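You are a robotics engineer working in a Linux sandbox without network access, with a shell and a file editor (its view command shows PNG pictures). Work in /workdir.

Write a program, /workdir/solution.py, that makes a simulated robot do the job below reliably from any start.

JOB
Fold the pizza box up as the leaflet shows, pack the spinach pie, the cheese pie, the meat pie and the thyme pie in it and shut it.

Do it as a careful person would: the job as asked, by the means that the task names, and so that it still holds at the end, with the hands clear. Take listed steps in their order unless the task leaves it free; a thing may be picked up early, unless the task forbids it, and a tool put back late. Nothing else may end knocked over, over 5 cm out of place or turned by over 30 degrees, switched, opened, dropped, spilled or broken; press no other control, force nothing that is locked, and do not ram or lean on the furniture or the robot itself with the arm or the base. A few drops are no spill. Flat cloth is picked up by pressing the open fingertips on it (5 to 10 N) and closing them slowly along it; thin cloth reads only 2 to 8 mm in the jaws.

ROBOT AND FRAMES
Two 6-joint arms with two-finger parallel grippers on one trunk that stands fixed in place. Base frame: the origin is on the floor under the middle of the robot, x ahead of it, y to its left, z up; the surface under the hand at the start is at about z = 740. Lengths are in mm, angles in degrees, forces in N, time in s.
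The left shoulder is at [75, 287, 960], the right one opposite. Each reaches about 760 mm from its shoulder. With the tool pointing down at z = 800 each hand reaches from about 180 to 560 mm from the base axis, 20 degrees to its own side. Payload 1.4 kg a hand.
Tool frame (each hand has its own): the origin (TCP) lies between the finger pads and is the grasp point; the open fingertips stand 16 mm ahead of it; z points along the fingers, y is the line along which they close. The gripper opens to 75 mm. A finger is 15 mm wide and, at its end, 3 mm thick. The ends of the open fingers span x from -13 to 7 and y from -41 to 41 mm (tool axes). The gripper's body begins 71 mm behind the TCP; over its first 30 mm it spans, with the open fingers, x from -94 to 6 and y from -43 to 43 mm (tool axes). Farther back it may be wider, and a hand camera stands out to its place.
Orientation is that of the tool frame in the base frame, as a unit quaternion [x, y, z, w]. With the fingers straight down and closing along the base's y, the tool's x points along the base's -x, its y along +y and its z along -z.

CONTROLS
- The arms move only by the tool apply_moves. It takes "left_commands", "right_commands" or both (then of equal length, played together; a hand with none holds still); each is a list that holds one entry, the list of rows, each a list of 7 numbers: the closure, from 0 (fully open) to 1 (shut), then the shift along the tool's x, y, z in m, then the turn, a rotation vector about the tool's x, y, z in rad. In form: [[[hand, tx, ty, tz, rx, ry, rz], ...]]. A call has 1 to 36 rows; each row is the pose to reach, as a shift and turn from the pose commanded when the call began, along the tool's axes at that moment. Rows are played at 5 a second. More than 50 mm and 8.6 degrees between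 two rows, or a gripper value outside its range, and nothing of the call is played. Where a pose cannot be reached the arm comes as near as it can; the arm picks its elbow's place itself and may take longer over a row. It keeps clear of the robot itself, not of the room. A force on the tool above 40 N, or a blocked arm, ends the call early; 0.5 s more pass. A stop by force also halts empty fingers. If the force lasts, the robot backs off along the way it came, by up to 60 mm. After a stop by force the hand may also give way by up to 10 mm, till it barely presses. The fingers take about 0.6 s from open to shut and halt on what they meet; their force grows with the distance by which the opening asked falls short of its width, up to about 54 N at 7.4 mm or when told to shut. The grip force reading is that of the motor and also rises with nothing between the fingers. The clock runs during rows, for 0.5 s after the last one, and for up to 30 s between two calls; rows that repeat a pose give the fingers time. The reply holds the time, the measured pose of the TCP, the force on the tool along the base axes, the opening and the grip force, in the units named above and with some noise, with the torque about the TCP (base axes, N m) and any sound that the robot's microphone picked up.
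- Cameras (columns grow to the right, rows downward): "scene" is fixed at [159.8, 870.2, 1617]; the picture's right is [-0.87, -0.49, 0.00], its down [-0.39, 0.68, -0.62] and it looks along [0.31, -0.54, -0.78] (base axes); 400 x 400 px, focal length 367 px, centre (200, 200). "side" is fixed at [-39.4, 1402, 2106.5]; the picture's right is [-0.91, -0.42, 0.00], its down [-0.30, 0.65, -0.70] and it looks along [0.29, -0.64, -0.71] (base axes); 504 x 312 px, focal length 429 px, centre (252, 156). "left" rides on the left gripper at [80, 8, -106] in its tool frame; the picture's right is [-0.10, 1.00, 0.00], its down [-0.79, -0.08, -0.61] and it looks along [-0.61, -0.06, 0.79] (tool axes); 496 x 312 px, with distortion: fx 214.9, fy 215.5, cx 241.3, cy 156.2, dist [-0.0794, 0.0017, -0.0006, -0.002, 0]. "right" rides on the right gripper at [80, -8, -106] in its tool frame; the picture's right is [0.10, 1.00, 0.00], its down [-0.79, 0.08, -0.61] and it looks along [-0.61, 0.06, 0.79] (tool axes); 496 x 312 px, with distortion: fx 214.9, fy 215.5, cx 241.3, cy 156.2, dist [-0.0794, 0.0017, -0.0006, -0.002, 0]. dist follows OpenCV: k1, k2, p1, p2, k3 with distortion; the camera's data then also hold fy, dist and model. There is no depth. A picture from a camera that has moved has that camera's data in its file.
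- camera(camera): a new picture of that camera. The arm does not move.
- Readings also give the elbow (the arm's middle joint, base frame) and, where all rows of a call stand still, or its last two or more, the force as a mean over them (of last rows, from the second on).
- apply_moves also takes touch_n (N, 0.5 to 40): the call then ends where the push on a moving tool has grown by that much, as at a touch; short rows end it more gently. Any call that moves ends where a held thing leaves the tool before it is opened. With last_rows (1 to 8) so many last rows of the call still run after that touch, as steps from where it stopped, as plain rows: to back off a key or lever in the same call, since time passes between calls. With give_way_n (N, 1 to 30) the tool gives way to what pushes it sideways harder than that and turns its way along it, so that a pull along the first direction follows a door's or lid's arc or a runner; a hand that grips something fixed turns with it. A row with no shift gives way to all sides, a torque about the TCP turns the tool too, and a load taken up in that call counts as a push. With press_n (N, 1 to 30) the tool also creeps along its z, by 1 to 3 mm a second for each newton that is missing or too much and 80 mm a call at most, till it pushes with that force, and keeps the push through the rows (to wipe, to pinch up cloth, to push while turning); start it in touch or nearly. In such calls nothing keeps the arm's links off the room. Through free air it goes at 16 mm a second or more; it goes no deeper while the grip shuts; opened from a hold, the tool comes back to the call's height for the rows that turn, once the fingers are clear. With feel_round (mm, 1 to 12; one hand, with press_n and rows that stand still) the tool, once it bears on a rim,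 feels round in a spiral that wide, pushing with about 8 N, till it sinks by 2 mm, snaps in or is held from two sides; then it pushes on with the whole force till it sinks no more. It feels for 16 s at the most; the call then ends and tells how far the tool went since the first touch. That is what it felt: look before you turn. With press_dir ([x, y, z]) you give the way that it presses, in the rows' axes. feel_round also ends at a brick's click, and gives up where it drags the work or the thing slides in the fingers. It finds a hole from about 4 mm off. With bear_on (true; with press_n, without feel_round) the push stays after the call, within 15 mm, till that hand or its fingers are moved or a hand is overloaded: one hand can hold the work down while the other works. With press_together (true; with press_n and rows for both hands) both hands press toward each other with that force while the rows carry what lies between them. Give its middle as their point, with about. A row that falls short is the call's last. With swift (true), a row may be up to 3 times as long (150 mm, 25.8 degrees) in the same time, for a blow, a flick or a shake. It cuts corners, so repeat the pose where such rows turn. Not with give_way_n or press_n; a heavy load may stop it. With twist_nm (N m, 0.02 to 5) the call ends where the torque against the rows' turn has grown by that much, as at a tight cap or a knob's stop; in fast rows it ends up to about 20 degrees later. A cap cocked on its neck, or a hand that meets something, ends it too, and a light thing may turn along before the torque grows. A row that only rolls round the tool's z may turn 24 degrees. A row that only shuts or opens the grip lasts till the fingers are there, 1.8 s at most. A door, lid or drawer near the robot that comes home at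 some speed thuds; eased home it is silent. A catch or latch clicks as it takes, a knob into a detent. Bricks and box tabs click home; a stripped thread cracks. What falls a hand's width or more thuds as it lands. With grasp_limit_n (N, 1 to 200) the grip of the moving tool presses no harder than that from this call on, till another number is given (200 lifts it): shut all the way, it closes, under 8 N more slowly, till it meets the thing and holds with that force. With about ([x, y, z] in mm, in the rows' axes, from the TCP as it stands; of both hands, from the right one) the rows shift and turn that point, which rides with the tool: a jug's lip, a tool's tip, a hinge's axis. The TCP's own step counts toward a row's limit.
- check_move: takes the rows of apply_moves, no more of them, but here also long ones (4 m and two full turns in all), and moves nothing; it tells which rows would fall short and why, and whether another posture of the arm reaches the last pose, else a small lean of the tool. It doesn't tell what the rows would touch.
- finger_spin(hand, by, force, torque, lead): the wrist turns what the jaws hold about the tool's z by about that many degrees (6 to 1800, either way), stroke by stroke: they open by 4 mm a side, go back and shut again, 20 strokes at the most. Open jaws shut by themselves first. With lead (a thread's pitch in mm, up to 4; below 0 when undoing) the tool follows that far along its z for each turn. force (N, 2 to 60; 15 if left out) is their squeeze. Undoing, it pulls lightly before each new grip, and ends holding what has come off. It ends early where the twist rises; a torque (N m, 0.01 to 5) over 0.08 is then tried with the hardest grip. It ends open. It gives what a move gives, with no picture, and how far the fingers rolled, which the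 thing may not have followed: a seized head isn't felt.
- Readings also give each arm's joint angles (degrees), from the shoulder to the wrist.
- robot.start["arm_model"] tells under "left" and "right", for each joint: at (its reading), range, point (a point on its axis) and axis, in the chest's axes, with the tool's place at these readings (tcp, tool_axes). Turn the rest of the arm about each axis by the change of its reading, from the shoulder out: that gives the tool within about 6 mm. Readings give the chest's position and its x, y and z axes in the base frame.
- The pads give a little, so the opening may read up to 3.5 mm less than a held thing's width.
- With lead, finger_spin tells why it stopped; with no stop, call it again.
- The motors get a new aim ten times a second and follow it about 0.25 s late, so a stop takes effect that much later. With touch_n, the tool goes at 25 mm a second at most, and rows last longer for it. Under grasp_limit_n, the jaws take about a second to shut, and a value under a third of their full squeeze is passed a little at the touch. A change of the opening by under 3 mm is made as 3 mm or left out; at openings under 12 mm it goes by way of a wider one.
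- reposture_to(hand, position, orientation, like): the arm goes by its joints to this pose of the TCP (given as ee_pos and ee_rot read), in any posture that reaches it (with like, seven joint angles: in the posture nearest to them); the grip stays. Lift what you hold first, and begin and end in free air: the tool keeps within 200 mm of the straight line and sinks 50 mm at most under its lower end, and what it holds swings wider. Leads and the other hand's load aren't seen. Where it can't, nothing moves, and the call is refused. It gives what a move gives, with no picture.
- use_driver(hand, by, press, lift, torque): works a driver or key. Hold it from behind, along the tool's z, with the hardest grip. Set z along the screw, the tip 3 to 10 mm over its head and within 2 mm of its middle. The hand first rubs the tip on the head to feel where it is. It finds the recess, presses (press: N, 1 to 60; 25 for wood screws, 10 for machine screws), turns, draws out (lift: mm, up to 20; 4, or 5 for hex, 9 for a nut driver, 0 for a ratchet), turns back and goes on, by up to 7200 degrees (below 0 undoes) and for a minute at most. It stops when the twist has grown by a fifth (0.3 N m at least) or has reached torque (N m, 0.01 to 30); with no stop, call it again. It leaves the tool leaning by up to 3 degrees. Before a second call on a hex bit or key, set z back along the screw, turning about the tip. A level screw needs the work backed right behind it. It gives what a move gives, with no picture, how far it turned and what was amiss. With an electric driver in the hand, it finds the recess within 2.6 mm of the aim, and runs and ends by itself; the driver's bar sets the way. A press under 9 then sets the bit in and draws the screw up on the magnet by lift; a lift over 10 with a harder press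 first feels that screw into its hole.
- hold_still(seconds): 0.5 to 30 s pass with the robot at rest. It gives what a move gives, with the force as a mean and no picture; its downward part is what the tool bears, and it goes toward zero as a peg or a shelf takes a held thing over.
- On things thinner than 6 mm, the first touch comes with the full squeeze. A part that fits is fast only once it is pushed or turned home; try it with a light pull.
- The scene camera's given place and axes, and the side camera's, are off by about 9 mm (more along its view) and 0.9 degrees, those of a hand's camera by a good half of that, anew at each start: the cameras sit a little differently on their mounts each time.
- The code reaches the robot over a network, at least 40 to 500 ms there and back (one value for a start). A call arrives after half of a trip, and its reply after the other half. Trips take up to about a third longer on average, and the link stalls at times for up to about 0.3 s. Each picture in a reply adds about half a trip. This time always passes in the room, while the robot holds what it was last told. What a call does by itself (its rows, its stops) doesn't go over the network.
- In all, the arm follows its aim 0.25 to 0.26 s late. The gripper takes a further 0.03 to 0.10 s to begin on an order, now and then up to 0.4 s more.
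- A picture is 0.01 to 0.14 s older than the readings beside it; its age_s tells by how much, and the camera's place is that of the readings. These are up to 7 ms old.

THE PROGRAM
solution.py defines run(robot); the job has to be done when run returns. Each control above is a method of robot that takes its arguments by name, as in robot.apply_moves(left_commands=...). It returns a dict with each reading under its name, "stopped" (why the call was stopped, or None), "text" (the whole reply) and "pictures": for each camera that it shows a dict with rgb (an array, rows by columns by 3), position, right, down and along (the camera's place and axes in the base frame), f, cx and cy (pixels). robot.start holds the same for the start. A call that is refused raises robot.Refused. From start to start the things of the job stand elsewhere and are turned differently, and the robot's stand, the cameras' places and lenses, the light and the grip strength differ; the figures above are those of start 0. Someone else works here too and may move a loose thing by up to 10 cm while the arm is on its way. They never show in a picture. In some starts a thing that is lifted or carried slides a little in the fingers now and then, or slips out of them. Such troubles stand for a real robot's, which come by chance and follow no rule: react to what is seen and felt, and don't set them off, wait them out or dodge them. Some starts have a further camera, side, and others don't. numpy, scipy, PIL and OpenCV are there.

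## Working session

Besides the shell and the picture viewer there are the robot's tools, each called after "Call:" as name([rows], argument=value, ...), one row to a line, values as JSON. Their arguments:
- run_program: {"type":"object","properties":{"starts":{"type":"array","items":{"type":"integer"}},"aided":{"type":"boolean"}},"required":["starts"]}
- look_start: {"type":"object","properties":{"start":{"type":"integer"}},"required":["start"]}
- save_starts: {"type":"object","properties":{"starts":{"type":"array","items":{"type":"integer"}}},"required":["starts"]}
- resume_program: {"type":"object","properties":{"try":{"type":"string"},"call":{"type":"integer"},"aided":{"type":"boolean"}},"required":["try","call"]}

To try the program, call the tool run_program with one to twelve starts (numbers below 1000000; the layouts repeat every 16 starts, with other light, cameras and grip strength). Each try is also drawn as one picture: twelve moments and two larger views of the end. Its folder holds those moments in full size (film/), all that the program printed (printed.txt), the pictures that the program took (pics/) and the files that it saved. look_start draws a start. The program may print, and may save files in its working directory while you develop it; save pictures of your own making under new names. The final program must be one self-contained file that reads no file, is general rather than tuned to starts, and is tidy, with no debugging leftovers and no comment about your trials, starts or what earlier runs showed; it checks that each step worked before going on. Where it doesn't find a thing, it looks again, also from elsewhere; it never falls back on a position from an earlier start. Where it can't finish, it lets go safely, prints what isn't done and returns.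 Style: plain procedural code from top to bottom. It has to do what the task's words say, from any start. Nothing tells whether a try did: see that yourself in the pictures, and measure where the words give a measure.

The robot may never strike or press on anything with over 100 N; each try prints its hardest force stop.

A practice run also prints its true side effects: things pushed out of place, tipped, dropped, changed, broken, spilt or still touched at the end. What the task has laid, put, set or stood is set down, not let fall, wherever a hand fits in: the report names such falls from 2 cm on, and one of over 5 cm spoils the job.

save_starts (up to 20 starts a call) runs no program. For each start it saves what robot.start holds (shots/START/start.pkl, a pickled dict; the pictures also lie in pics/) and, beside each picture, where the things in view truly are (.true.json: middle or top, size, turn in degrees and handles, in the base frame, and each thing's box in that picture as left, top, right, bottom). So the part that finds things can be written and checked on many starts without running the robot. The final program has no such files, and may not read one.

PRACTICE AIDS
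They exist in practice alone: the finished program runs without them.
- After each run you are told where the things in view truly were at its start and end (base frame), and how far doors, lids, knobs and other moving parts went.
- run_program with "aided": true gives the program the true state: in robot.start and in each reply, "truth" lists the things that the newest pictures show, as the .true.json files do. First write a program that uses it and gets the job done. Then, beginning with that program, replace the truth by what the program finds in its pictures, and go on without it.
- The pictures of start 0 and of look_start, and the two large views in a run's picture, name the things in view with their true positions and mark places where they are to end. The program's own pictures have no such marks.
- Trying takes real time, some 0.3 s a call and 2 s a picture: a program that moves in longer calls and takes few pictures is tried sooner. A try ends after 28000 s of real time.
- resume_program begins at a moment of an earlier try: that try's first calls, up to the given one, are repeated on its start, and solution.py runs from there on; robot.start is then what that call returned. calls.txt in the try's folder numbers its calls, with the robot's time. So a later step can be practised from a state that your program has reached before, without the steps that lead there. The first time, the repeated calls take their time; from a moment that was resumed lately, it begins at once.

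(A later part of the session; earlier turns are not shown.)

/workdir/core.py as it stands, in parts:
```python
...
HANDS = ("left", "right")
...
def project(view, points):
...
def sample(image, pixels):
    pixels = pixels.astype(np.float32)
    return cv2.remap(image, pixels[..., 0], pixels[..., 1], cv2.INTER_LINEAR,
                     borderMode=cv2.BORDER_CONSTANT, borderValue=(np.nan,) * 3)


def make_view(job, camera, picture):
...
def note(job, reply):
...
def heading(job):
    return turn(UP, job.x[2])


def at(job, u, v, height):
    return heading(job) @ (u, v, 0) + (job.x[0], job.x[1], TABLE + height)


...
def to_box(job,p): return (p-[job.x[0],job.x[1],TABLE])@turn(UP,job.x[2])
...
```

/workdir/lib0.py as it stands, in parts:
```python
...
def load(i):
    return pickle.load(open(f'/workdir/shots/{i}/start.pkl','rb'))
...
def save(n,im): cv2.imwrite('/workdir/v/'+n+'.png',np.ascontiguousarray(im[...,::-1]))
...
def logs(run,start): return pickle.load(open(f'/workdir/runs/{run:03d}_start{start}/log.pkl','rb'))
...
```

```bash
cd /workdir && python3 - <<'EOF'
import pickle,numpy as np,cv2,lib0
L=lib0.logs(42,10)
print([(l['n'],l['cam']) for l in L])
ims=[]
for l in L:
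    if l['cam']=='right' and l['n'] in(337,336,335,338,339) or l['cam']=='left' and l['n']>395: ims.append(cv2.resize(l['pic']['rgb'],None,fx=2,fy=2,interpolation=cv2.INTER_CUBIC))
L=lib0.logs(37,10)
c=[l for l in L if l['cam']=='left' and 295<l['n']<303]
ims=ims[:1]+[cv2.resize(c[0]['pic']['rgb'],None,fx=2,fy=2,interpolation=cv2.INTER_CUBIC)]
lib0.save('a',np.vstack(ims))
EOF
```

```text
[(306, 'left'), (321, 'left'), (322, 'scene'), (323, 'scene'), (324, 'left'), (327, 'left'), (332, 'scene'), (333, 'left'), (336, 'right'), (345, 'scene'), (346, 'left'), (347, 'scene'), (348, 'left'), (355, 'scene'), (356, 'right'), (359, 'scene'), (360, 'right'), (363, 'scene'), (364, 'right'), (367, 'scene'), (368, 'right'), (379, 'scene'), (380, 'right'), (383, 'scene'), (384, 'right'), (387, 'scene'), (388, 'right'), (391, 'scene'), (392, 'right'), (399, 'scene'), (400, 'left'), (403, 'left'), (404, 'scene'), (405, 'scene'), (406, 'left')]
```

View /workdir/v/a.png

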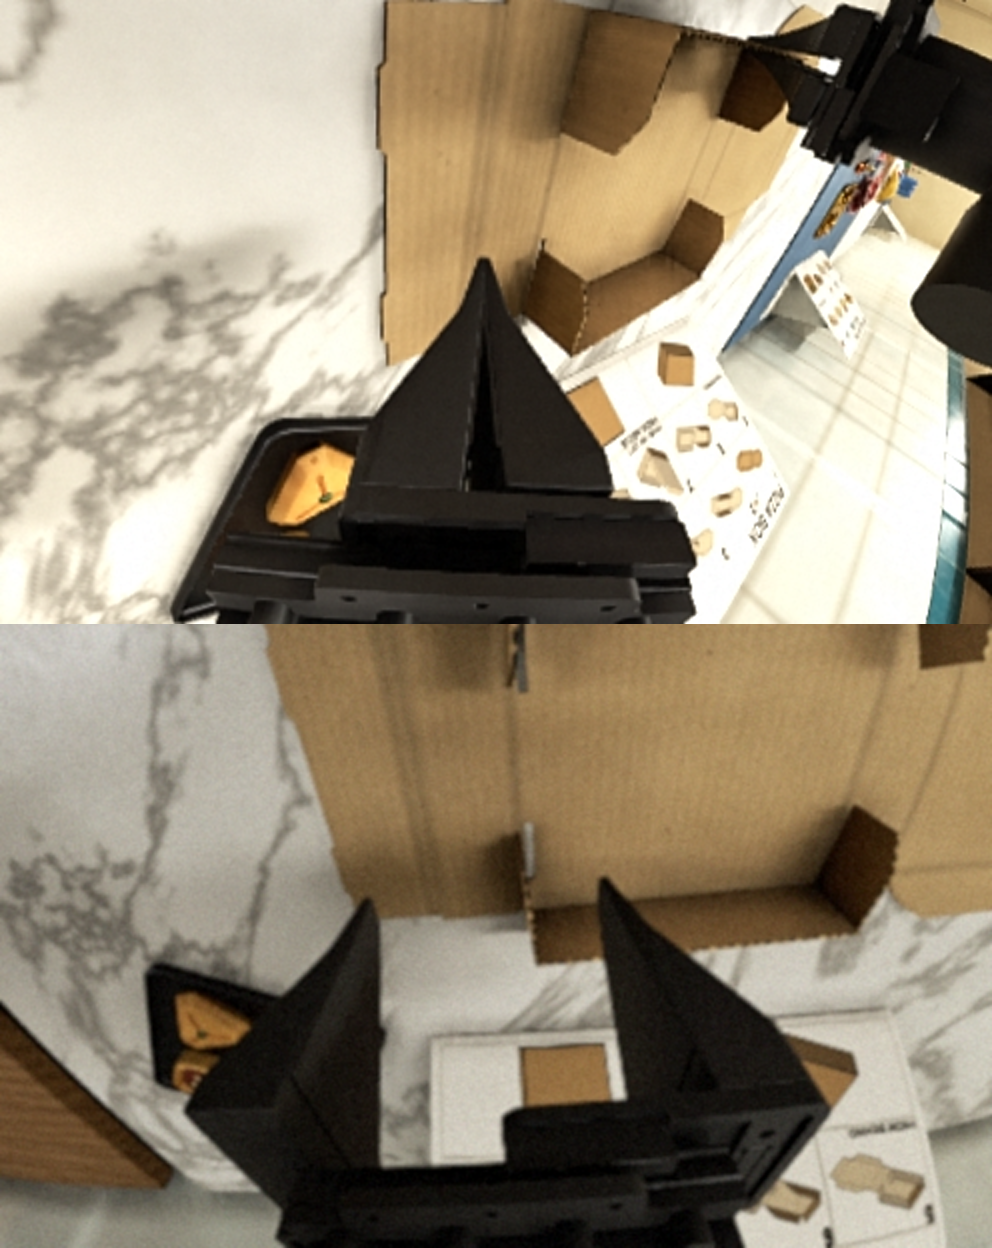

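```bash
cd /workdir && cat > t.py <<'EOF'
from core import *
import lib0
job=SimpleNamespace(**pickle.load(open('runs/037_start10/state_303.pkl','rb')))
ims=[]
for run,st in((37,10),(37,12)):
  job=SimpleNamespace(**pickle.load(open(f'runs/037_start{st}/state_303.pkl','rb')))
  L=lib0.logs(run,st)
  for k,l in enumerate(L):
    if l['cam'] not in HANDS or l['n']>182 or k+1>=len(L): continue
    job.x=L[k+1]['x']; job.P=L[k+1]['P'].astype(float); note(job,l['read']); v=make_view(job,l['cam'],l['pic'])
    c=at(job,53,-97,3); d=np.linalg.norm(c-v.eye); px=project(v,c[None])[0][0]; steep=(v.eye-c)[2]/d
    if d<300 and steep>0.8 and 20<px[0]<476 and 20<px[1]<200:
        U,V=np.meshgrid(np.arange(-100,100,0.2),np.arange(-112,-84,0.2))
        P=np.stack([U,V,0*U],-1)@heading(job).T+at(job,0,0,3)
        im=np.nan_to_num(sample(l['pic']['rgb'].astype(np.float32),project(v,P)[0])).astype(np.uint8)
        for vv in(-105,-100,-95,-90): im[int((vv+112)*5),::6]=(255,0,0)
        print(st,l['n'],l['cam'],d,steep,to_box(job,v.eye)); ims.append(im)
lib0.save('a',np.vstack(ims[:8]))
EOF
python3 t.py
```

```text
10 49 left 267.99944486532195 0.8952415882069724 [-54.4 -44.9 242.9]
10 78 left 267.12182796684243 0.8940687718427499 [-54.1 -43.7 241.8]
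10 130 left 294.4771751387935 0.8074502730235416 [  7.3  70.6 240.8]
10 137 left 209.22252985021163 0.896199347299415 [ 117.3 -163.9  190.5]
12 49 left 272.90971667764427 0.8909033476198036 [-60.3 -46.7 246.1]
12 137 left 213.5663871702513 0.8985683359617986 [ 115.6 -166.7  194.9]
```

View /workdir/v/a.png

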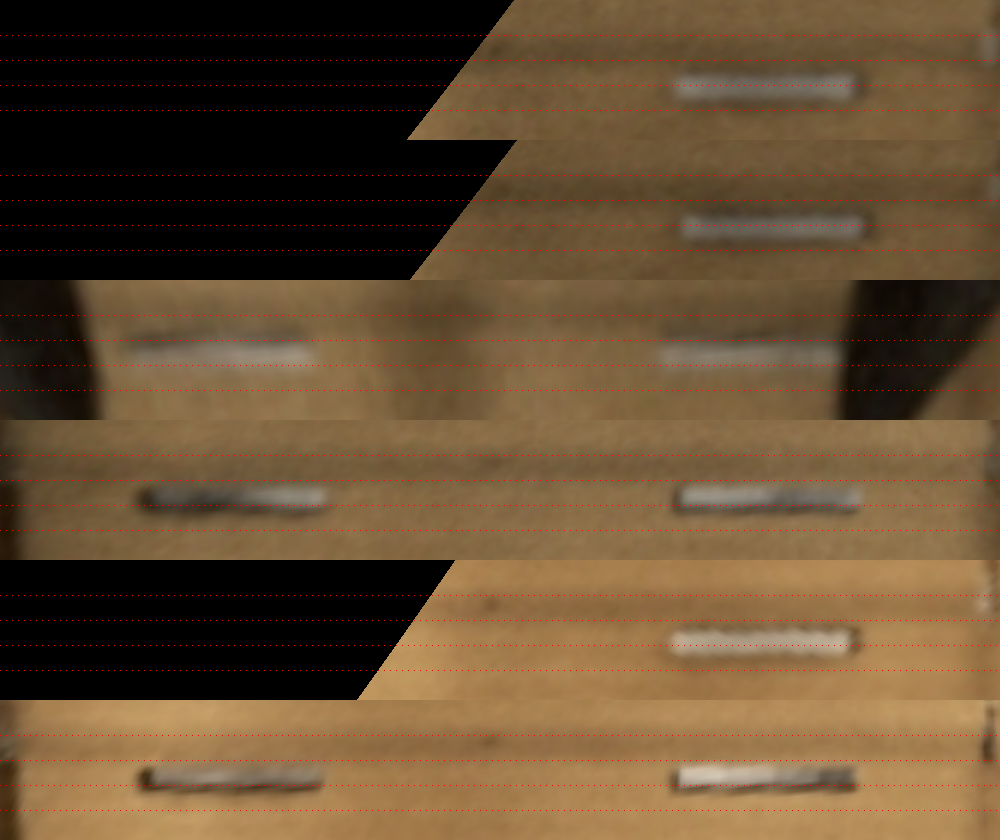

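```bash
cd /workdir && wc -l src/*.py && cat src/40_move.py
```

```text
   55 src/00_head.py
   74 src/10_arm.py
   98 src/20_box.py
  258 src/30_see.py
  243 src/40_move.py
  647 src/50_steps.py
   90 src/80_dev.py
 1465 total
# ---------------------------------------------------------------- moving
# Poses are true ones; the estimate of the arm's errors turns them into commands.

TIP = np.array([2.0, 0.0, 16.0])
STIFFNESS = np.array([160.0, 80.0, 80.0, 12.0, 10.5, 11.0])
TRUNK = (np.array([-150.0, -430.0, 800.0]), np.array([152.0, 430.0, 850.0]))


def begin(robot):
    start = robot.start
    job = SimpleNamespace(robot=robot, arm={hand: make_arm(start, hand) for hand in HANDS},
                          q={}, aim={}, told={}, grip={}, tray=None)
    job.x = np.r_[np.zeros(17), ARM_MEAN, ARM_MEAN, np.zeros(12)]
    job.P = np.diag(np.r_[30, 30, 4, [0.2] * 14, ARM_SPREAD, ARM_SPREAD, FIXED_SPREAD, FIXED_SPREAD] ** 2)
    note(job, start)
    for hand in HANDS:
        resume(job, hand)
        job.grip[hand] = start[hand + "_opening"]
    return job


def note(job, reply):
    job.reading = reply
    for hand in HANDS:
        q = np.array(reply[hand + "_joint angles"])[JOINTS]
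        p, R, points, axes = forward(job.arm[hand], q)
        J = np.radians(cross(axes, p - points)).T
        job.q[hand] = q + J.T @ np.linalg.solve(J @ J.T + 4 * np.eye(3), reply[hand + "_ee_pos"] - p)


def resume(job, hand):
    """Takes the pose that the arm has for the one commanded, as at the start or after a stop."""
    job.aim[hand] = job.q[hand].copy()
    job.told[hand] = forward(job.arm[hand], job.q[hand])[:2]


def pose(job, hand):
    return true_forward(job.arm[hand], job.x[PART[hand]], job.q[hand])[:2]


def aimed_pose(job, hand):
    return true_forward(job.arm[hand], job.x[PART[hand]], job.aim[hand])[:2]


def opening_of(job, hand):
    return job.reading[hand + "_opening"]


def force_on(job, hand):
    return np.array(job.reading.get(hand + "_mean force", job.reading[hand + "_wrist_force"]))


def solve(job, hand, p, R, q=None):
    """The joint readings for a pose, or None if it is out of reach."""
    q, miss = inverse(job.arm[hand], job.x[PART[hand]], p, R, job.aim[hand] if q is None else q)
    return q if miss < 1 else None


def hand_points(opening):
    """Points on the hand behind its fingertips, in tool axes."""
    points = [(x, y, z) for x in (6, -44, -94) for y in (-43, 0, 43) for z in (-71, -101)]
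    points += [(x, side * (opening / 2 + out), -60) for side in (-1, 1) for x, out in ((6, 20), (-35, 15), (-72, 8))]
    points += [(92, y, z) for y in (-22, 22) for z in (-92, -122)] + [(45, 0, -112)]
    points += [(-44 + 40 * np.cos(a), 40 * np.sin(a), z) for a in np.arange(6) * np.pi / 3 for z in (-140, -190)]
    return np.array(points)


def from_block(points, low, high):
    return np.linalg.norm(np.maximum(np.maximum(low - points, points - high), 0), axis=-1).min()


def from_capsule(points, a, b, radius):
    share = np.clip((points - a) @ (b - a) / ((b - a) @ (b - a)), 0, 1)
    return np.linalg.norm(points - a - share[:, None] * (b - a), axis=1).min() - radius


def from_card(frames, points):
    return min(from_block((points - t) @ R, (*outline.min(0), -HALF_CARD), (*outline.max(0), HALF_CARD))
               for R, t, outline in zip(*frames, OUTLINES))


def clearance(job, hand, q, opening, frames, tips=False):
    """The room (mm) left between a hand and the robot, the table, the tray and the box."""
    p, R, joints, _ = true_forward(job.arm[hand], job.x[PART[hand]], q)
    points = hand_points(opening)
    if tips:
        points = np.vstack([points, [(x, y * opening / 2, z) for x, z in ((2, 16), (-25, -15)) for y in (-1, 1)]])
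    points = points @ R.T + p
    other = HANDS[hand == "left"]
    room = [from_block(points, *TRUNK) - 25, from_block(joints[3:5], *TRUNK) - 70, points[:, 2].min() - TABLE - 8,
            from_capsule(points, joints[0] - 70 * UP, joints[1], 70), from_capsule(points, joints[1], joints[2], 55),
            from_card(frames, points) - 6]
    room += [from_capsule(points, a, b, radius + 12) for a, b, radius in arm_capsules(job, other, job.q[other])]
    if job.tray is not None:
        room.append(from_block((points - job.tray[0]) @ job.tray[1], -TRAY_BLOCK, TRAY_BLOCK) - 8)
    return min(room)


def ease(job, hand, poses):
    """How much room and joint travel is left over a list of (place, axes, opening); below 0 it can't be done."""
    q, least, limits, frames = MID_JOINTS * 1.0, np.inf, job.arm[hand].range, panel_frames(job.x[BOX])
    for p, R, opening in poses:
        q = solve(job, hand, p, R, q)
        if q is None:
            return -np.inf
        travel_left = min((q - limits[:, 0]).min() - 3, (limits[:, 1] - q).min() - 3, (q[2] - 25) / 2)
        least = min(least, 2 * travel_left, clearance(job, hand, q, opening, frames))
        if least < 0:
            break
    return least


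def choose(job, hand, styles, poses_of, enough=20):
    """The first of the styles whose poses leave enough room, else the roomiest that can be done, else None."""
    best, most = None, 0
    for style in styles:
        room = ease(job, hand, poses_of(style))
        if room >= enough:
            return style
        if room >= most:
            best, most = style, room
    return best


def downward(job, hand, point, lean, roll):
    """Tool axes with the fingers leaning out from the arm's foot toward a point, rolled about their length."""
    away = point - job.arm[hand].points[0]
    return turn(UP, np.degrees(np.arctan2(away[1], away[0]))) @ turn((0, 1, 0), -lean) @ turn(UP, roll) \
        @ np.diag([-1.0, 1.0, -1.0])


def play(job, hand, steps, sliding=False, **options):
    """Plays a list of (joint readings, opening) as rows. Gives why it was stopped, or None.
    With sliding, card is meant to slide between the jaws, and the rows go on after a stop for that."""
    steps = list(steps)
    while steps:
        (p0, R0), rows = job.told[hand], []
        for q, opening in steps[:36]:
            p, R = forward(job.arm[hand], q)[:2]
            rows.append([float(np.clip(1 - opening / 75, 0, 1)), *((p - p0) @ R0 / 1000).tolist(),
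                         *np.radians(to_vector(R0.T @ R)).tolist()])
            if np.linalg.norm(rows[-1][4:]) > 2.5:
                break
        commands = {hand + "_commands": [rows]}
        verdict = job.robot.check_move(**commands)["text"]
        if "fall short" in verdict:
            raise Failed(verdict)
        reply = job.robot.apply_moves(**commands, **options)
        note(job, reply)
        job.told[hand], job.aim[hand], job.grip[hand] = (p, R), q, opening
        done = len(rows)
        if reply["stopped"]:
            for each in HANDS:
                resume(job, each)
            row = re.search(r"row (\d+).*left the tool", reply["stopped"])
            if not (sliding and row):
                return reply["stopped"]
            done = min(int(row[1]), done) - 1
            steps[done:done + 1] = [(q, steps[done][1]) for q in joint_steps(job.arm[hand], job.aim[hand], steps[done][0])]
        steps = steps[done:]
    return None


def follow(job, hand, way, speed=10.0, spin=4.0, rest=1, **options):
    """Goes along straight lines through the poses of way, each (place, axes, opening)."""
    q, (p0, R0), steps = job.aim[hand], aimed_pose(job, hand), []
    for p, R, opening in way:
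        swing = to_vector(R @ R0.T)
        count = int(max(np.linalg.norm(p - p0) / speed, np.linalg.norm(swing) / spin)) + 1
        for share in np.arange(1, count + 1) / count:
            q = solve(job, hand, p0 + share * (p - p0), from_vector(share * swing) @ R0, q)
            if q is None:
                raise Failed("a pose is out of the %s arm's reach" % hand)
            steps.append((q, opening))
        p0, R0 = p, R
    return play(job, hand, steps + steps[-1:] * rest, **options)


def joint_steps(arm, q0, q):
    poses = [forward(arm, q0 + share * (q - q0))[:2] for share in np.linspace(0, 1, 11)]
    pace = max(max(np.linalg.norm(b[0] - a[0]) / 38, np.linalg.norm(to_vector(b[1] @ a[1].T)) / 7.5)
               for a, b in zip(poses, poses[1:]))
    count = int(10 * pace) + 1
    return [q0 + (q - q0) * (i + 1) / count for i in range(count)]


def travel(job, hand, p, R, opening):
    """Goes by the joints through free air, as high and as far out as it must."""
    if np.abs(job.aim[hand] - job.q[hand]).max() > 2:
        resume(job, hand)
    q0, q = job.aim[hand], solve(job, hand, p, R, MID_JOINTS * 1.0)
    if q is None:
        raise Failed("a pose is out of the %s arm's reach" % hand)
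    frames, wide = panel_frames(job.x[BOX]), max(opening, job.grip[hand])
    needed = min(15, *(clearance(job, hand, end, wide, frames, True) - 3 for end in (q0, q)))
    paths = []
    for rise, out in ((0, 0), (6, 0), (12, 0), (4, 15), (20, 0), (12, 15), (8, 30), (30, 0), (20, 30), (42, 0)):
        lift = np.array([0, 0.6 * out - rise, -out, 0.6 * rise + 0.4 * out, 0, 0])
        stops = np.clip([q0, q0 + lift, q + lift, q] if rise else [q0, q], *(job.arm[hand].range + (1, -1)).T)
        path = [step for a, b in zip(stops, stops[1:]) for step in joint_steps(job.arm[hand], a, b)]
        paths.append((min(clearance(job, hand, step, wide, frames, True) for step in path), path))
        if paths[-1][0] >= needed:
            break
    room, path = max(paths, key=lambda option: option[0])
    if room < min(needed, 0) - 5:
        raise Failed("the %s hand has no free way" % hand)
    if play(job, hand, [(step, opening) for step in path + path[-1:] * 2]):
        raise Failed("the %s hand was stopped on its way" % hand)


def bearing(job, hand, p, R, force, point):
    """The pose to command so that the soft arm rests at (p, R) and pushes with this force at the point."""
    q = solve(job, hand, p, R)
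    if q is None:
        raise Failed("a pose is out of the %s arm's reach" % hand)
    arm, errors = job.arm[hand], job.x[PART[hand]]
    points, axes = true_forward(arm, errors, q)[2:]
    give = np.degrees(cross(axes, point - points) @ force / 1000 / STIFFNESS)
    return true_forward(arm, errors, q + give * min(1, 21 / (np.abs(give).max() + 1e-9)))[:2]


def pressing(job, hand, p, R, newtons, point):
    """As bearing, for a push down that spares the soft wrist as far as friction allows."""
    line = point - (p + R @ (-44, 0, -190))
    slant = line[:2] / -line[2]
    slant *= min(1, 0.2 / (np.linalg.norm(slant) + 1e-9))
    return bearing(job, hand, p, R, newtons * np.r_[slant, -1], point)


def settle(job, hand, p, R, opening, tries=2, within=1.0):
    """Takes out what the joints' friction leaves between the tool and a pose."""
    for _ in range(tries):
        now, axes = pose(job, hand)
        if np.linalg.norm(now - p) < within and np.linalg.norm(to_vector(R @ axes.T)) < 0.6 * within:
            break
        aim, aim_axes = aimed_pose(job, hand)
        follow(job, hand, [(aim + p - now, R @ axes.T @ aim_axes, opening)])


def look(job, *cameras):
    return [make_view(job, camera, job.robot.camera(camera=camera)["pictures"][camera]) for camera in cameras]
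```

```bash
cd /workdir && cat src/50_steps.py | head -420
```

```text
# ---------------------------------------------------------------- finding the box

TRAY_BLOCK = np.array([88.0, 98.0, 24.0])


def heading(job):
    return turn(UP, job.x[2])


def at(job, u, v, height):
    return heading(job) @ (u, v, 0) + (job.x[0], job.x[1], TABLE + height)


def observe(job, *cameras):
    views = look(job, *cameras)
    job.x, job.P, counts = fit_views(job, views)
    return views, counts


def unsettle(job, shift, swing):
    """Lets the box's place be less sure, as after it has been touched."""
    for index, spread in enumerate((shift, shift, swing)):
        loosen(job, index, spread)


def view_from(job, hand, target, distance, roll=0, least_lean=0):
    """Brings a hand to where its camera sees the target in the free half of its picture."""
    def poses_of(style):
        R = downward(job, hand, target, *style[:2])
        return [(target - R @ (style[2] * unit([-0.28, 0, 0.96]) + (80, 0, -106)), R, 75)]

    styles = [(lean, roll * share, distance + extra) for extra in (0, 60) for share in (1, 0.6, 0)
              for lean in range(least_lean, 61, 10)]
    style = choose(job, hand, styles, poses_of, 25)
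    if style is None:
        return False
    travel(job, hand, *poses_of(style)[0])
    return True


def facing(job, hand):
    """The quarter turn from the box's u axis that a hand's camera faces most nearly."""
    x = aimed_pose(job, hand)[1][:, 0] @ heading(job)
    return 90 * round(np.degrees(np.arctan2(-x[1], -x[0])) / 90)


def survey(job, v, way=None, distance=250, hand="left"):
    """Looks at the box around a point of its middle line, facing this many degrees from its u axis."""
    target = at(job, 0, v, 0)
    away = target - job.arm[hand].points[0]
    roll = job.x[2] + (facing(job, hand) if way is None else way) - np.degrees(np.arctan2(away[1], away[0]))
    view_from(job, hand, target, distance, (roll + 180) % 360 - 180)
    return observe(job, hand, "scene")


def calibrate(job, hand, sights):
    for u, v, distance, roll, lean in sights:
        if view_from(job, hand, at(job, u, v, 0), distance, roll, lean):
            views = look(job, hand)
            learn_mount(job, views[0])
            job.x, job.P, _ = fit_views(job, views)


def felt_height(job, hand, local, height):
    """Learns from a point of the hand that rests on something at this height over the table."""
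    p, R = pose(job, hand)
    point, row = p + R @ local, np.zeros(len(job.x))
    row[PART[hand]] = error_effects(job.arm[hand], job.x[PART[hand]], job.q[hand], point)[2]
    miss = TABLE + height - point[2]
    if abs(miss) < 8:
        measure(job, row, miss, 0.8)


# ---------------------------------------------------------------- raising a flap that lies flat

WIDTH = {"near side": 53.2, "far side": 53.2, "near wing": 43.1, "far wing": 43.1, "flap": 44.3, "top": 58.7}
SIDE_PLACES, WING_PLACES = (0, -30, 30, -60, 60, -84, 84), (0, -40, 40)
PLACES = {"near side": SIDE_PLACES, "far side": SIDE_PLACES, "near wing": WING_PLACES, "far wing": WING_PLACES,
          "flap": (0, -30, 30, -58, 58), "top": (0, -18, 18)}


def hinge(job, name, along):
    """A point on a crease, and the level direction from there out over its flap."""
    parent, point, axis, _ = PANELS[name]
    R, t = (part[NAMES.index(parent)] for part in panel_frames(job.x[BOX]))
    axis = np.array([*axis, 0.0])
    return R @ ((*point, 0) + along * axis) + t, unit(cross(UP, R @ axis))


def rising(out, degrees):
    return out * np.cos(np.radians(degrees)) + UP * np.sin(np.radians(degrees))


def jaws(out, side, tilt, inner_tip, opening):
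    """The pose with one fingertip at a point and the other further out, the hand tilted inward."""
    R = tool_axes(rising(out, tilt - 90), side * rising(out, tilt))
    return inner_tip + rising(out, tilt) * opening / 2 - R @ TIP, R


def flap_site(job, name, tilts, last_pose):
    """Where along a flap, which way round and how far tilted the left hand can work on it, or None."""
    def site_of(style):
        crease, out = hinge(job, name, style[0])
        return SimpleNamespace(hand="left", name=name, along=style[0], side=style[1], tilt=style[2],
                               crease=crease, out=out, extra=0.0)

    def poses_of(style):
        site = site_of(style)
        tip, wide, last = last_pose(site)
        return [(*jaws(site.out, site.side, 0, tip + 70 * UP, wide), wide),
                (*jaws(site.out, site.side, -3, tip, wide), wide), last]

    for tilt in tilts:
        style = choose(job, "left", [(along, side, tilt) for along in PLACES[name] for side in (1, -1)], poses_of)
        if style:
            return site_of(style)
    return None


def pinning_site(job, name, tilts, inset, gap):
    def last_pose(site):
        tip = site.crease - inset * site.out
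        wide = min(75, inset + 8 + WIDTH[name] * np.cos(np.radians(job.x[CREASE[name]])))
        return tip, wide, (*jaws(site.out, site.side, site.tilt, tip, gap), gap)

    return flap_site(job, name, tilts, last_pose)


def clamping_site(job, name, tilts):
    def last_pose(site):
        wide = WIDTH[name] * np.cos(np.radians(job.x[CREASE[name]])) + 18
        return site.crease - 12 * site.out, wide, (*fork_pose(site, grip_depth(job, name), 92 + site.tilt, 2 + site.tilt), 3)

    return flap_site(job, name, tilts, last_pose)


def straddle(job, site, spare, wide):
    """Sets one fingertip a little beyond a flap's edge and the other on the card inside its crease."""
    hand, name = site.hand, site.name
    for above in (True, False):
        site.crease, site.out = hinge(job, name, site.along)
        angle = np.radians(job.x[CREASE[name]])
        site.reach = WIDTH[name] * np.cos(angle) + HALF_CARD * np.sin(angle)
        site.tip = site.crease + (site.reach + spare - wide) * site.out + HALF_CARD * UP
        p, R = jaws(site.out, site.side, LEVEL_TILT, site.tip, wide)
        if above:
            travel(job, hand, p + (WIDTH[name] * np.sin(angle) + 45) * UP, R, wide)
            unsettle(job, 1.5, 0.3)
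            observe(job, hand)
    follow(job, hand, [(p + 6 * UP, R, wide)], speed=12, grasp_limit_n=200)
    settle(job, hand, p + 6 * UP, R, wide, within=1.2)
    aim, axes = aimed_pose(job, hand)
    follow(job, hand, [(aim - 11 * UP, axes, wide)], speed=3)
    felt_height(job, hand, TIP, 1.2)


def pinned(job, site, tilt, gap, newtons, slant, share=0.0):
    """The pose to command for the inner fingertip to pin the card down, pushing inward by a share of that."""
    force = -newtons * ((1 + site.extra) * UP + slant * site.out)
    return bearing(job, site.hand, *jaws(site.out, site.side, tilt, site.tip, gap), force, site.tip + share * gap * site.out)


def pin(job, site, tilt, gap, newtons, slant, share, opening):
    """Pins the card down, and makes up for what the push then lacks."""
    follow(job, site.hand, [(*pinned(job, site, tilt, gap, newtons, slant, share), opening)], speed=14, rest=2)
    site.extra = float(np.clip(site.extra + 1 - (force_on(job, site.hand)[2] + 1.5) / newtons, -0.2, 0.3))


def leave(job, site, tilt, gap):
    """Eases off a flap, lets it spring back and rises."""
    hand, out, side = site.hand, site.out, site.side
    follow(job, hand, [(*pinned(job, site, tilt, 75, 6, 0), 75)], speed=14, rest=2)
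    follow(job, hand, [(*jaws(out, side, tilt, site.tip + 5 * UP, 75), 75)], speed=20, spin=6, rest=0)


def pinch_flap(job, site, inset):
    """Pinches a low flap's edge against a fingertip that pins the card, and tilts it up. Tells if it held."""
    hand, start = site.hand, job.x[CREASE[site.name]]
    wide = min(75, WIDTH[site.name] + inset + 10)
    straddle(job, site, 4.5, wide)
    gap = min(wide - 8, site.reach + inset)
    follow(job, hand, [(*pinned(job, site, LEVEL_TILT, wide, 11, 0.33, 0.45), wide)], speed=14, rest=0)
    site.tip = site.crease + (site.reach - gap) * site.out + HALF_CARD * UP
    follow(job, hand, [(*pinned(job, site, LEVEL_TILT, gap, 11, 0.33, 0.45), gap - 1)], rest=4)
    pin(job, site, LEVEL_TILT, gap, 25, 0.2, 0.1, gap - 1)
    follow(job, hand, [(*pinned(job, site, LEVEL_TILT, gap, 25, 0.2, 0.1), 0)], rest=3, grasp_limit_n=20)
    way = [(*pinned(job, site, tilt, gap, np.interp(tilt, (22, 45), (25, 16)), np.interp(tilt, (18, 45), (0.2, -0.3)), -0.2), 0)
           for tilt in np.linspace(0, site.tilt, int(site.tilt / 2.5))]
    stopped = follow(job, hand, way, speed=30, spin=6, rest=15)
    held = not stopped and opening_of(job, hand) > WIDTH[site.name] - 16
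    DEBUG(job, site, 'pinch')
    leave(job, site, site.tilt, gap)
    follow(job, hand, [(*jaws(site.out, site.side, 0, site.tip + 65 * UP, 75), 75)], speed=14, spin=6)
    loosen(job, CREASE[site.name], 6, max(start, 0.65 * (site.tilt + start + inset / 2 - 12) if held else 8))
    unsettle(job, 4, 1.2)
    return held


def fork_pose(site, depth, angle, tilt):
    """The pose whose outer pad has a flap's edge that deep, while the inner fingertip rides on its face."""
    out, width, slant = site.out, WIDTH[site.name], np.radians(angle - tilt)
    gap = min(width * np.cos(slant), depth / np.tan(slant)) + 3 * np.sin(slant)
    edge = site.crease + width * rising(out, angle) + HALF_CARD * np.sin(slant) * rising(out, tilt)
    return jaws(out, site.side, tilt, edge + depth * rising(out, tilt - 90) - gap * rising(out, tilt), gap)


def grip_depth(job, name):
    return min(22, WIDTH[name] * np.sin(np.radians(job.x[CREASE[name]])) - HALF_CARD)


def stand_flap(job, site):
    """Shuts the jaws on a flap that is part way up, which stands it between them, and tilts it inward."""
    hand = site.hand
    straddle(job, site, 7, min(75, WIDTH[site.name] * np.cos(np.radians(job.x[CREASE[site.name]])) + 18))
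    start, depth = job.x[CREASE[site.name]], grip_depth(job, site.name)
    way = [(*fork_pose(site, depth, angle, 0), 0) for angle in np.linspace(start, 90, 20)]
    if start > 30:
        follow(job, hand, [(*way[0][:2], job.grip[hand])], rest=0)
    follow(job, hand, way[:1], rest=4, grasp_limit_n=22)
    follow(job, hand, way[1:], rest=2)
    held = 0.8 < opening_of(job, hand) < 9
    way = [fork_pose(site, depth, 90 + tilt, tilt) for tilt in np.arange(site.tilt, -1, -3.0)[::-1]]
    if held:
        follow(job, hand, [(p - 3 * UP, R, 0) for p, R in way], speed=14, rest=18, grasp_limit_n=50)
        DEBUG(job, site, 'stand')
        follow(job, hand, [(p, R, 0) for p, R in way[::-2]], speed=25, spin=6.5, rest=0)
    follow(job, hand, [(*way[0], 55)], rest=3)
    follow(job, hand, [(way[0][0] + 45 * UP, way[0][1], 55)], speed=14)
    loosen(job, CREASE[site.name], 8, max(start, rest_angle(87 + site.tilt)) if held else start)
    unsettle(job, 6, 2)


def rest_angle(bend):
    return 0.64 * (bend - 11)


def crease_flap(job, site, bend):
    """Pins the card well inside a standing flap, and bends the flap down over it by closing the jaws."""
    hand, tilt = site.hand, site.tilt
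    straddle(job, site, 5, 75)
    pin(job, site, 0, 75, 17, 0.1, 0, 75)
    follow(job, hand, [(*pinned(job, site, step, 75, 14, 0.1), 75) for step in np.linspace(0, tilt, 11)], speed=30, spin=6)
    inset = (site.crease - site.tip) @ site.out
    radius, way = inset * np.sin(np.radians(tilt)) + 2, []
    last = np.sqrt(inset ** 2 + radius ** 2 + 2 * inset * radius * np.cos(np.radians(bend)))
    for gap in np.arange(last, 72, 3.2)[::-1]:
        angle = np.arccos(np.clip((gap ** 2 - inset ** 2 - radius ** 2) / (2 * inset * radius), -1, 0))
        past = max(np.degrees(angle) - 90 - tilt, 0)
        lean = np.degrees(np.arcsin(radius * np.sin(angle) / gap)) - 2 if past else tilt
        way.append((*pinned(job, site, lean, gap, np.interp(gap - last, (18, 30), (21, 16)), 0.28, past / 90), gap - 1))
    follow(job, hand, way, speed=45, spin=8, rest=35 - len(way))
    DEBUG(job, site, 'crease %.0f inset %.0f last %.1f lean %.0f' % (bend, inset, last, lean))
    follow(job, hand, [(*pinned(job, site, lean, 75, 12, 0.1), 75)], speed=45, spin=8, rest=0)
    follow(job, hand, [(*pinned(job, site, 0, 75, 8, 0), 75)], speed=14, rest=0)
    follow(job, hand, [(*jaws(site.out, site.side, 0, site.tip + rise * UP, 75), 75) for rise in (6, 75)], speed=14, spin=6)
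    loosen(job, CREASE[site.name], 8, max(job.x[CREASE[site.name]], rest_angle(bend - 9)))
    unsettle(job, 6, 2)


def raise_flap(job, name, least):
    """Works a flap up stage by stage, till it stays at the least angle or more."""
    middle, bend = PANELS[name][1][1] * 0.8, 155
    for attempt in range(10):
        angle = job.x[CREASE[name]]
        if angle >= least:
            return
        tilts = [tilt for tilt in (62, 57, 52, 45, 38, 30, 22, 12) if angle + 9 < rest_angle(87 + tilt)]
        if angle < 19:
            deep = angle < 3.5 and attempt > 0
            site = pinning_site(job, name, *(((17,), 20, 70) if deep else ((45, 40, 35, 30, 22), 2, WIDTH[name])))
            site and pinch_flap(job, site, 24 if deep else 2)
        elif site := clamping_site(job, name, tilts):
            stand_flap(job, site)
        elif site := pinning_site(job, name, (32, 27), 68 - WIDTH[name] * np.cos(np.radians(angle)), 40):
            crease_flap(job, site, bend)
            bend = min(bend + 4, 160)
        if not site:
            raise Failed("the %s is out of reach" % name)
        survey(job, middle)
        AFTER(job, name)
    raise Failed("the %s does not stay up" % name)


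LEVEL_TILT = -2.4


# ---------------------------------------------------------------- moving and holding the box

def room_at(job, place):
    """The room that the box would have there, to the tray and to whatever stands beyond it."""
    points = placed(panel_frames(np.r_[place, job.x[3:17]]), EDGE_PANEL, EDGE_POINT)
    return min(job.far_limit - points[:, 0].max(),
               from_block((points - job.tray[0]) @ job.tray[1], -TRAY_BLOCK, TRAY_BLOCK) - 12)


def best_place(job, wish, least_x):
    """The place nearest to the wish that the box can slide to."""
    now = job.x[:3]
    needed = min(0, room_at(job, now) - 2)
    steps = np.stack(np.meshgrid(np.arange(-120, 121, 12), np.arange(0, 300, 12), (-12, -6, 0, 6, 12)), -1).reshape(-1, 3)
    for step in sorted(steps, key=lambda step: np.linalg.norm(step * (2, 1, 6))):
        place = wish + step
        if place[0] >= least_x and room_at(job, place) >= 0 and \
                all(room_at(job, now + share * (place - now)) >= needed for share in np.linspace(0.1, 0.9, 9)):
            return place
    return now.copy()


def wall_grip(place, u, v, side, rise):
    B = turn(UP, place[2])
    R = B @ tool_axes(-UP, (side, 0, 0))
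    return B @ (u, v, 0) + (place[0], place[1], TABLE + 28 + rise) - R @ TIP, R


def shift_box(job, wish, least_x):
    """Slides the box by a standing side wall to the best place near the wish."""
    for _ in range(3):
        goal = best_place(job, np.array(wish, float), least_x)
        if np.linalg.norm((goal - job.x[:3]) * (1, 0.6, 4)) < 22:
            return
        styles = [(name, v, side) for v in (40, 0, 70, -40) for name in ("near side", "far side") for side in (1, -1)
                  if job.x[CREASE[name]] > 45]

        def poses_of(style):
            u = PANELS[style[0]][1][0]
            return [(*wall_grip(place, u, *style[1:], rise), 56) for place in (job.x[:3], goal) for rise in (50, 0)]

        style = choose(job, "left", styles, poses_of)
        if style is None:
            raise Failed("no wall to slide the box by is in reach")
        name, v, side = style
        u = PANELS[name][1][0]
        top = u + np.sign(u) * 30 * np.cos(np.radians(job.x[CREASE[name]]))
        travel(job, "left", *wall_grip(job.x[:3], top, v, side, 55), 56)
        observe(job, "left")
        start = job.x[:3].copy()
        follow(job, "left", [(*wall_grip(start, top, v, side, 0), 56)], grasp_limit_n=40)
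        follow(job, "left", [(*wall_grip(start, u, v, side, 0), 0)], rest=6)
        if 0.8 < opening_of(job, "left") < 6:
            follow(job, "left", [(*wall_grip(start + share * (goal - start), u, v, side, 4), 0)
                                 for share in np.linspace(0, 1, 9)], speed=8, spin=2)
            settle(job, "left", *wall_grip(goal, u, v, side, 2), 0, within=3)
            for index in range(3):
                loosen(job, index, 0.1, goal[index])
        p, R = aimed_pose(job, "left")
        follow(job, "left", [(p, R, 56)], rest=3)
        follow(job, "left", [(p + 55 * UP, R, 56)], speed=14)
        unsettle(job, 6, 2)
        loosen(job, CREASE[name], 2)
        survey(job, 30)
        TELL(job, 'shift %s goal %s' % (style, goal))


def hold_box(job, hand, spots, way, leans, newtons):
    """Presses the box down with both fingertips of a hand, which point this many degrees from its u axis."""
    ahead = heading(job) @ turn(UP, way)[:, 0]

    def poses_of(style):
        R = tool_axes(rising(ahead, style[1] - 90), style[2] * cross(UP, ahead))
        return [(at(job, *style[0], 3 + rise) - R @ TIP, R, 36) for rise in (70, 0)]

    style = choose(job, hand, [(spot, lean, side) for spot in spots for lean in leans for side in (1, -1)], poses_of, 15)
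    if style is None:
        raise Failed("the %s hand finds no place to hold the box" % hand)
    above, (p, R, _) = poses_of(style)
    travel(job, hand, *above)
    follow(job, hand, [(p + 5 * UP, R, 36)], speed=12, rest=0)
    follow(job, hand, [(p - 5 * UP, R, 36)], speed=3, rest=0)
    for _ in range(3):
        follow(job, hand, [(*pressing(job, hand, p, R, newtons, p + R @ TIP), 36)], rest=2)
        if force_on(job, hand)[2] > 0.7 * newtons:
            return above, (p + 6 * UP, R, 36)
        p = p - 5 * UP
    raise Failed("the %s hand does not find the box under it" % hand)


def facing_from(job, hand, u, v):
    """The direction from an arm's foot to a point of the box, in degrees from its u axis."""
    away = (at(job, u, v, 0) - job.arm[hand].points[0]) @ heading(job)
    return np.degrees(np.arctan2(away[1], away[0]))


def let_go(job, hand, hold):
    follow(job, hand, hold[::-1], speed=12)
    unsettle(job, 2, 0.5)


# ---------------------------------------------------------------- the ears

def ear_grip(job, name, side, angle, rise):
    """The pose with the jaws round an ear that is bent by this angle, and the wrist over its crease."""
    u, v = np.sign(PANELS[name][1])
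    lean = 30 * np.cos(np.radians(job.x[CREASE[PANELS[name][0]]])) * max(0, 1 - angle / 60)
    way = heading(job) @ (-u * np.sin(np.radians(angle)), v * np.cos(np.radians(angle)), 0)
    R = tool_axes(rising(way, -90 if side > 0 else -66), side * cross(way, UP))
    return at(job, u * (96.5 + lean), v * 98.3, 33 + rise) + 46 * way - R @ TIP, R


def fold_ear(job, name, bend=146):
    """Takes an ear between the jaws and turns it about its crease, far enough for it to stay square."""
    start = job.x[CREASE[name]]

    def poses_of(style):
        return [(*ear_grip(job, name, style[0], angle, rise), 40)
                for angle, rise in ((start + style[1], 50), (start + style[1], 0), (50, 0), (100, 0), (bend, 0))]

    style = choose(job, "left", [(side, lead) for lead in (0, 15, 28) for side in (1, -1)], poses_of, 12)
    if style is None:
        raise Failed("the %s is out of reach" % name)
    side, first, wide = style[0], start + style[1], 40 + style[1]
    travel(job, "left", *ear_grip(job, name, side, first, 50), wide)
    unsettle(job, 1.5, 0.3)
    observe(job, "left")
    follow(job, "left", [(*ear_grip(job, name, side, first, 0), wide)], grasp_limit_n=22)
    follow(job, "left", [(*ear_grip(job, name, side, first, 0), 0)], rest=6)
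    held = 0.8 < opening_of(job, "left") < 6
    if held:
        follow(job, "left", [(*ear_grip(job, name, side, angle, 0), 0) for angle in np.linspace(first, bend, 24)], spin=7.5, rest=22)
        TELL(job, name + ' %s op %.1f' % (style, opening_of(job, "left")), 'left')
        first = 0.65 * (bend - 10)
```

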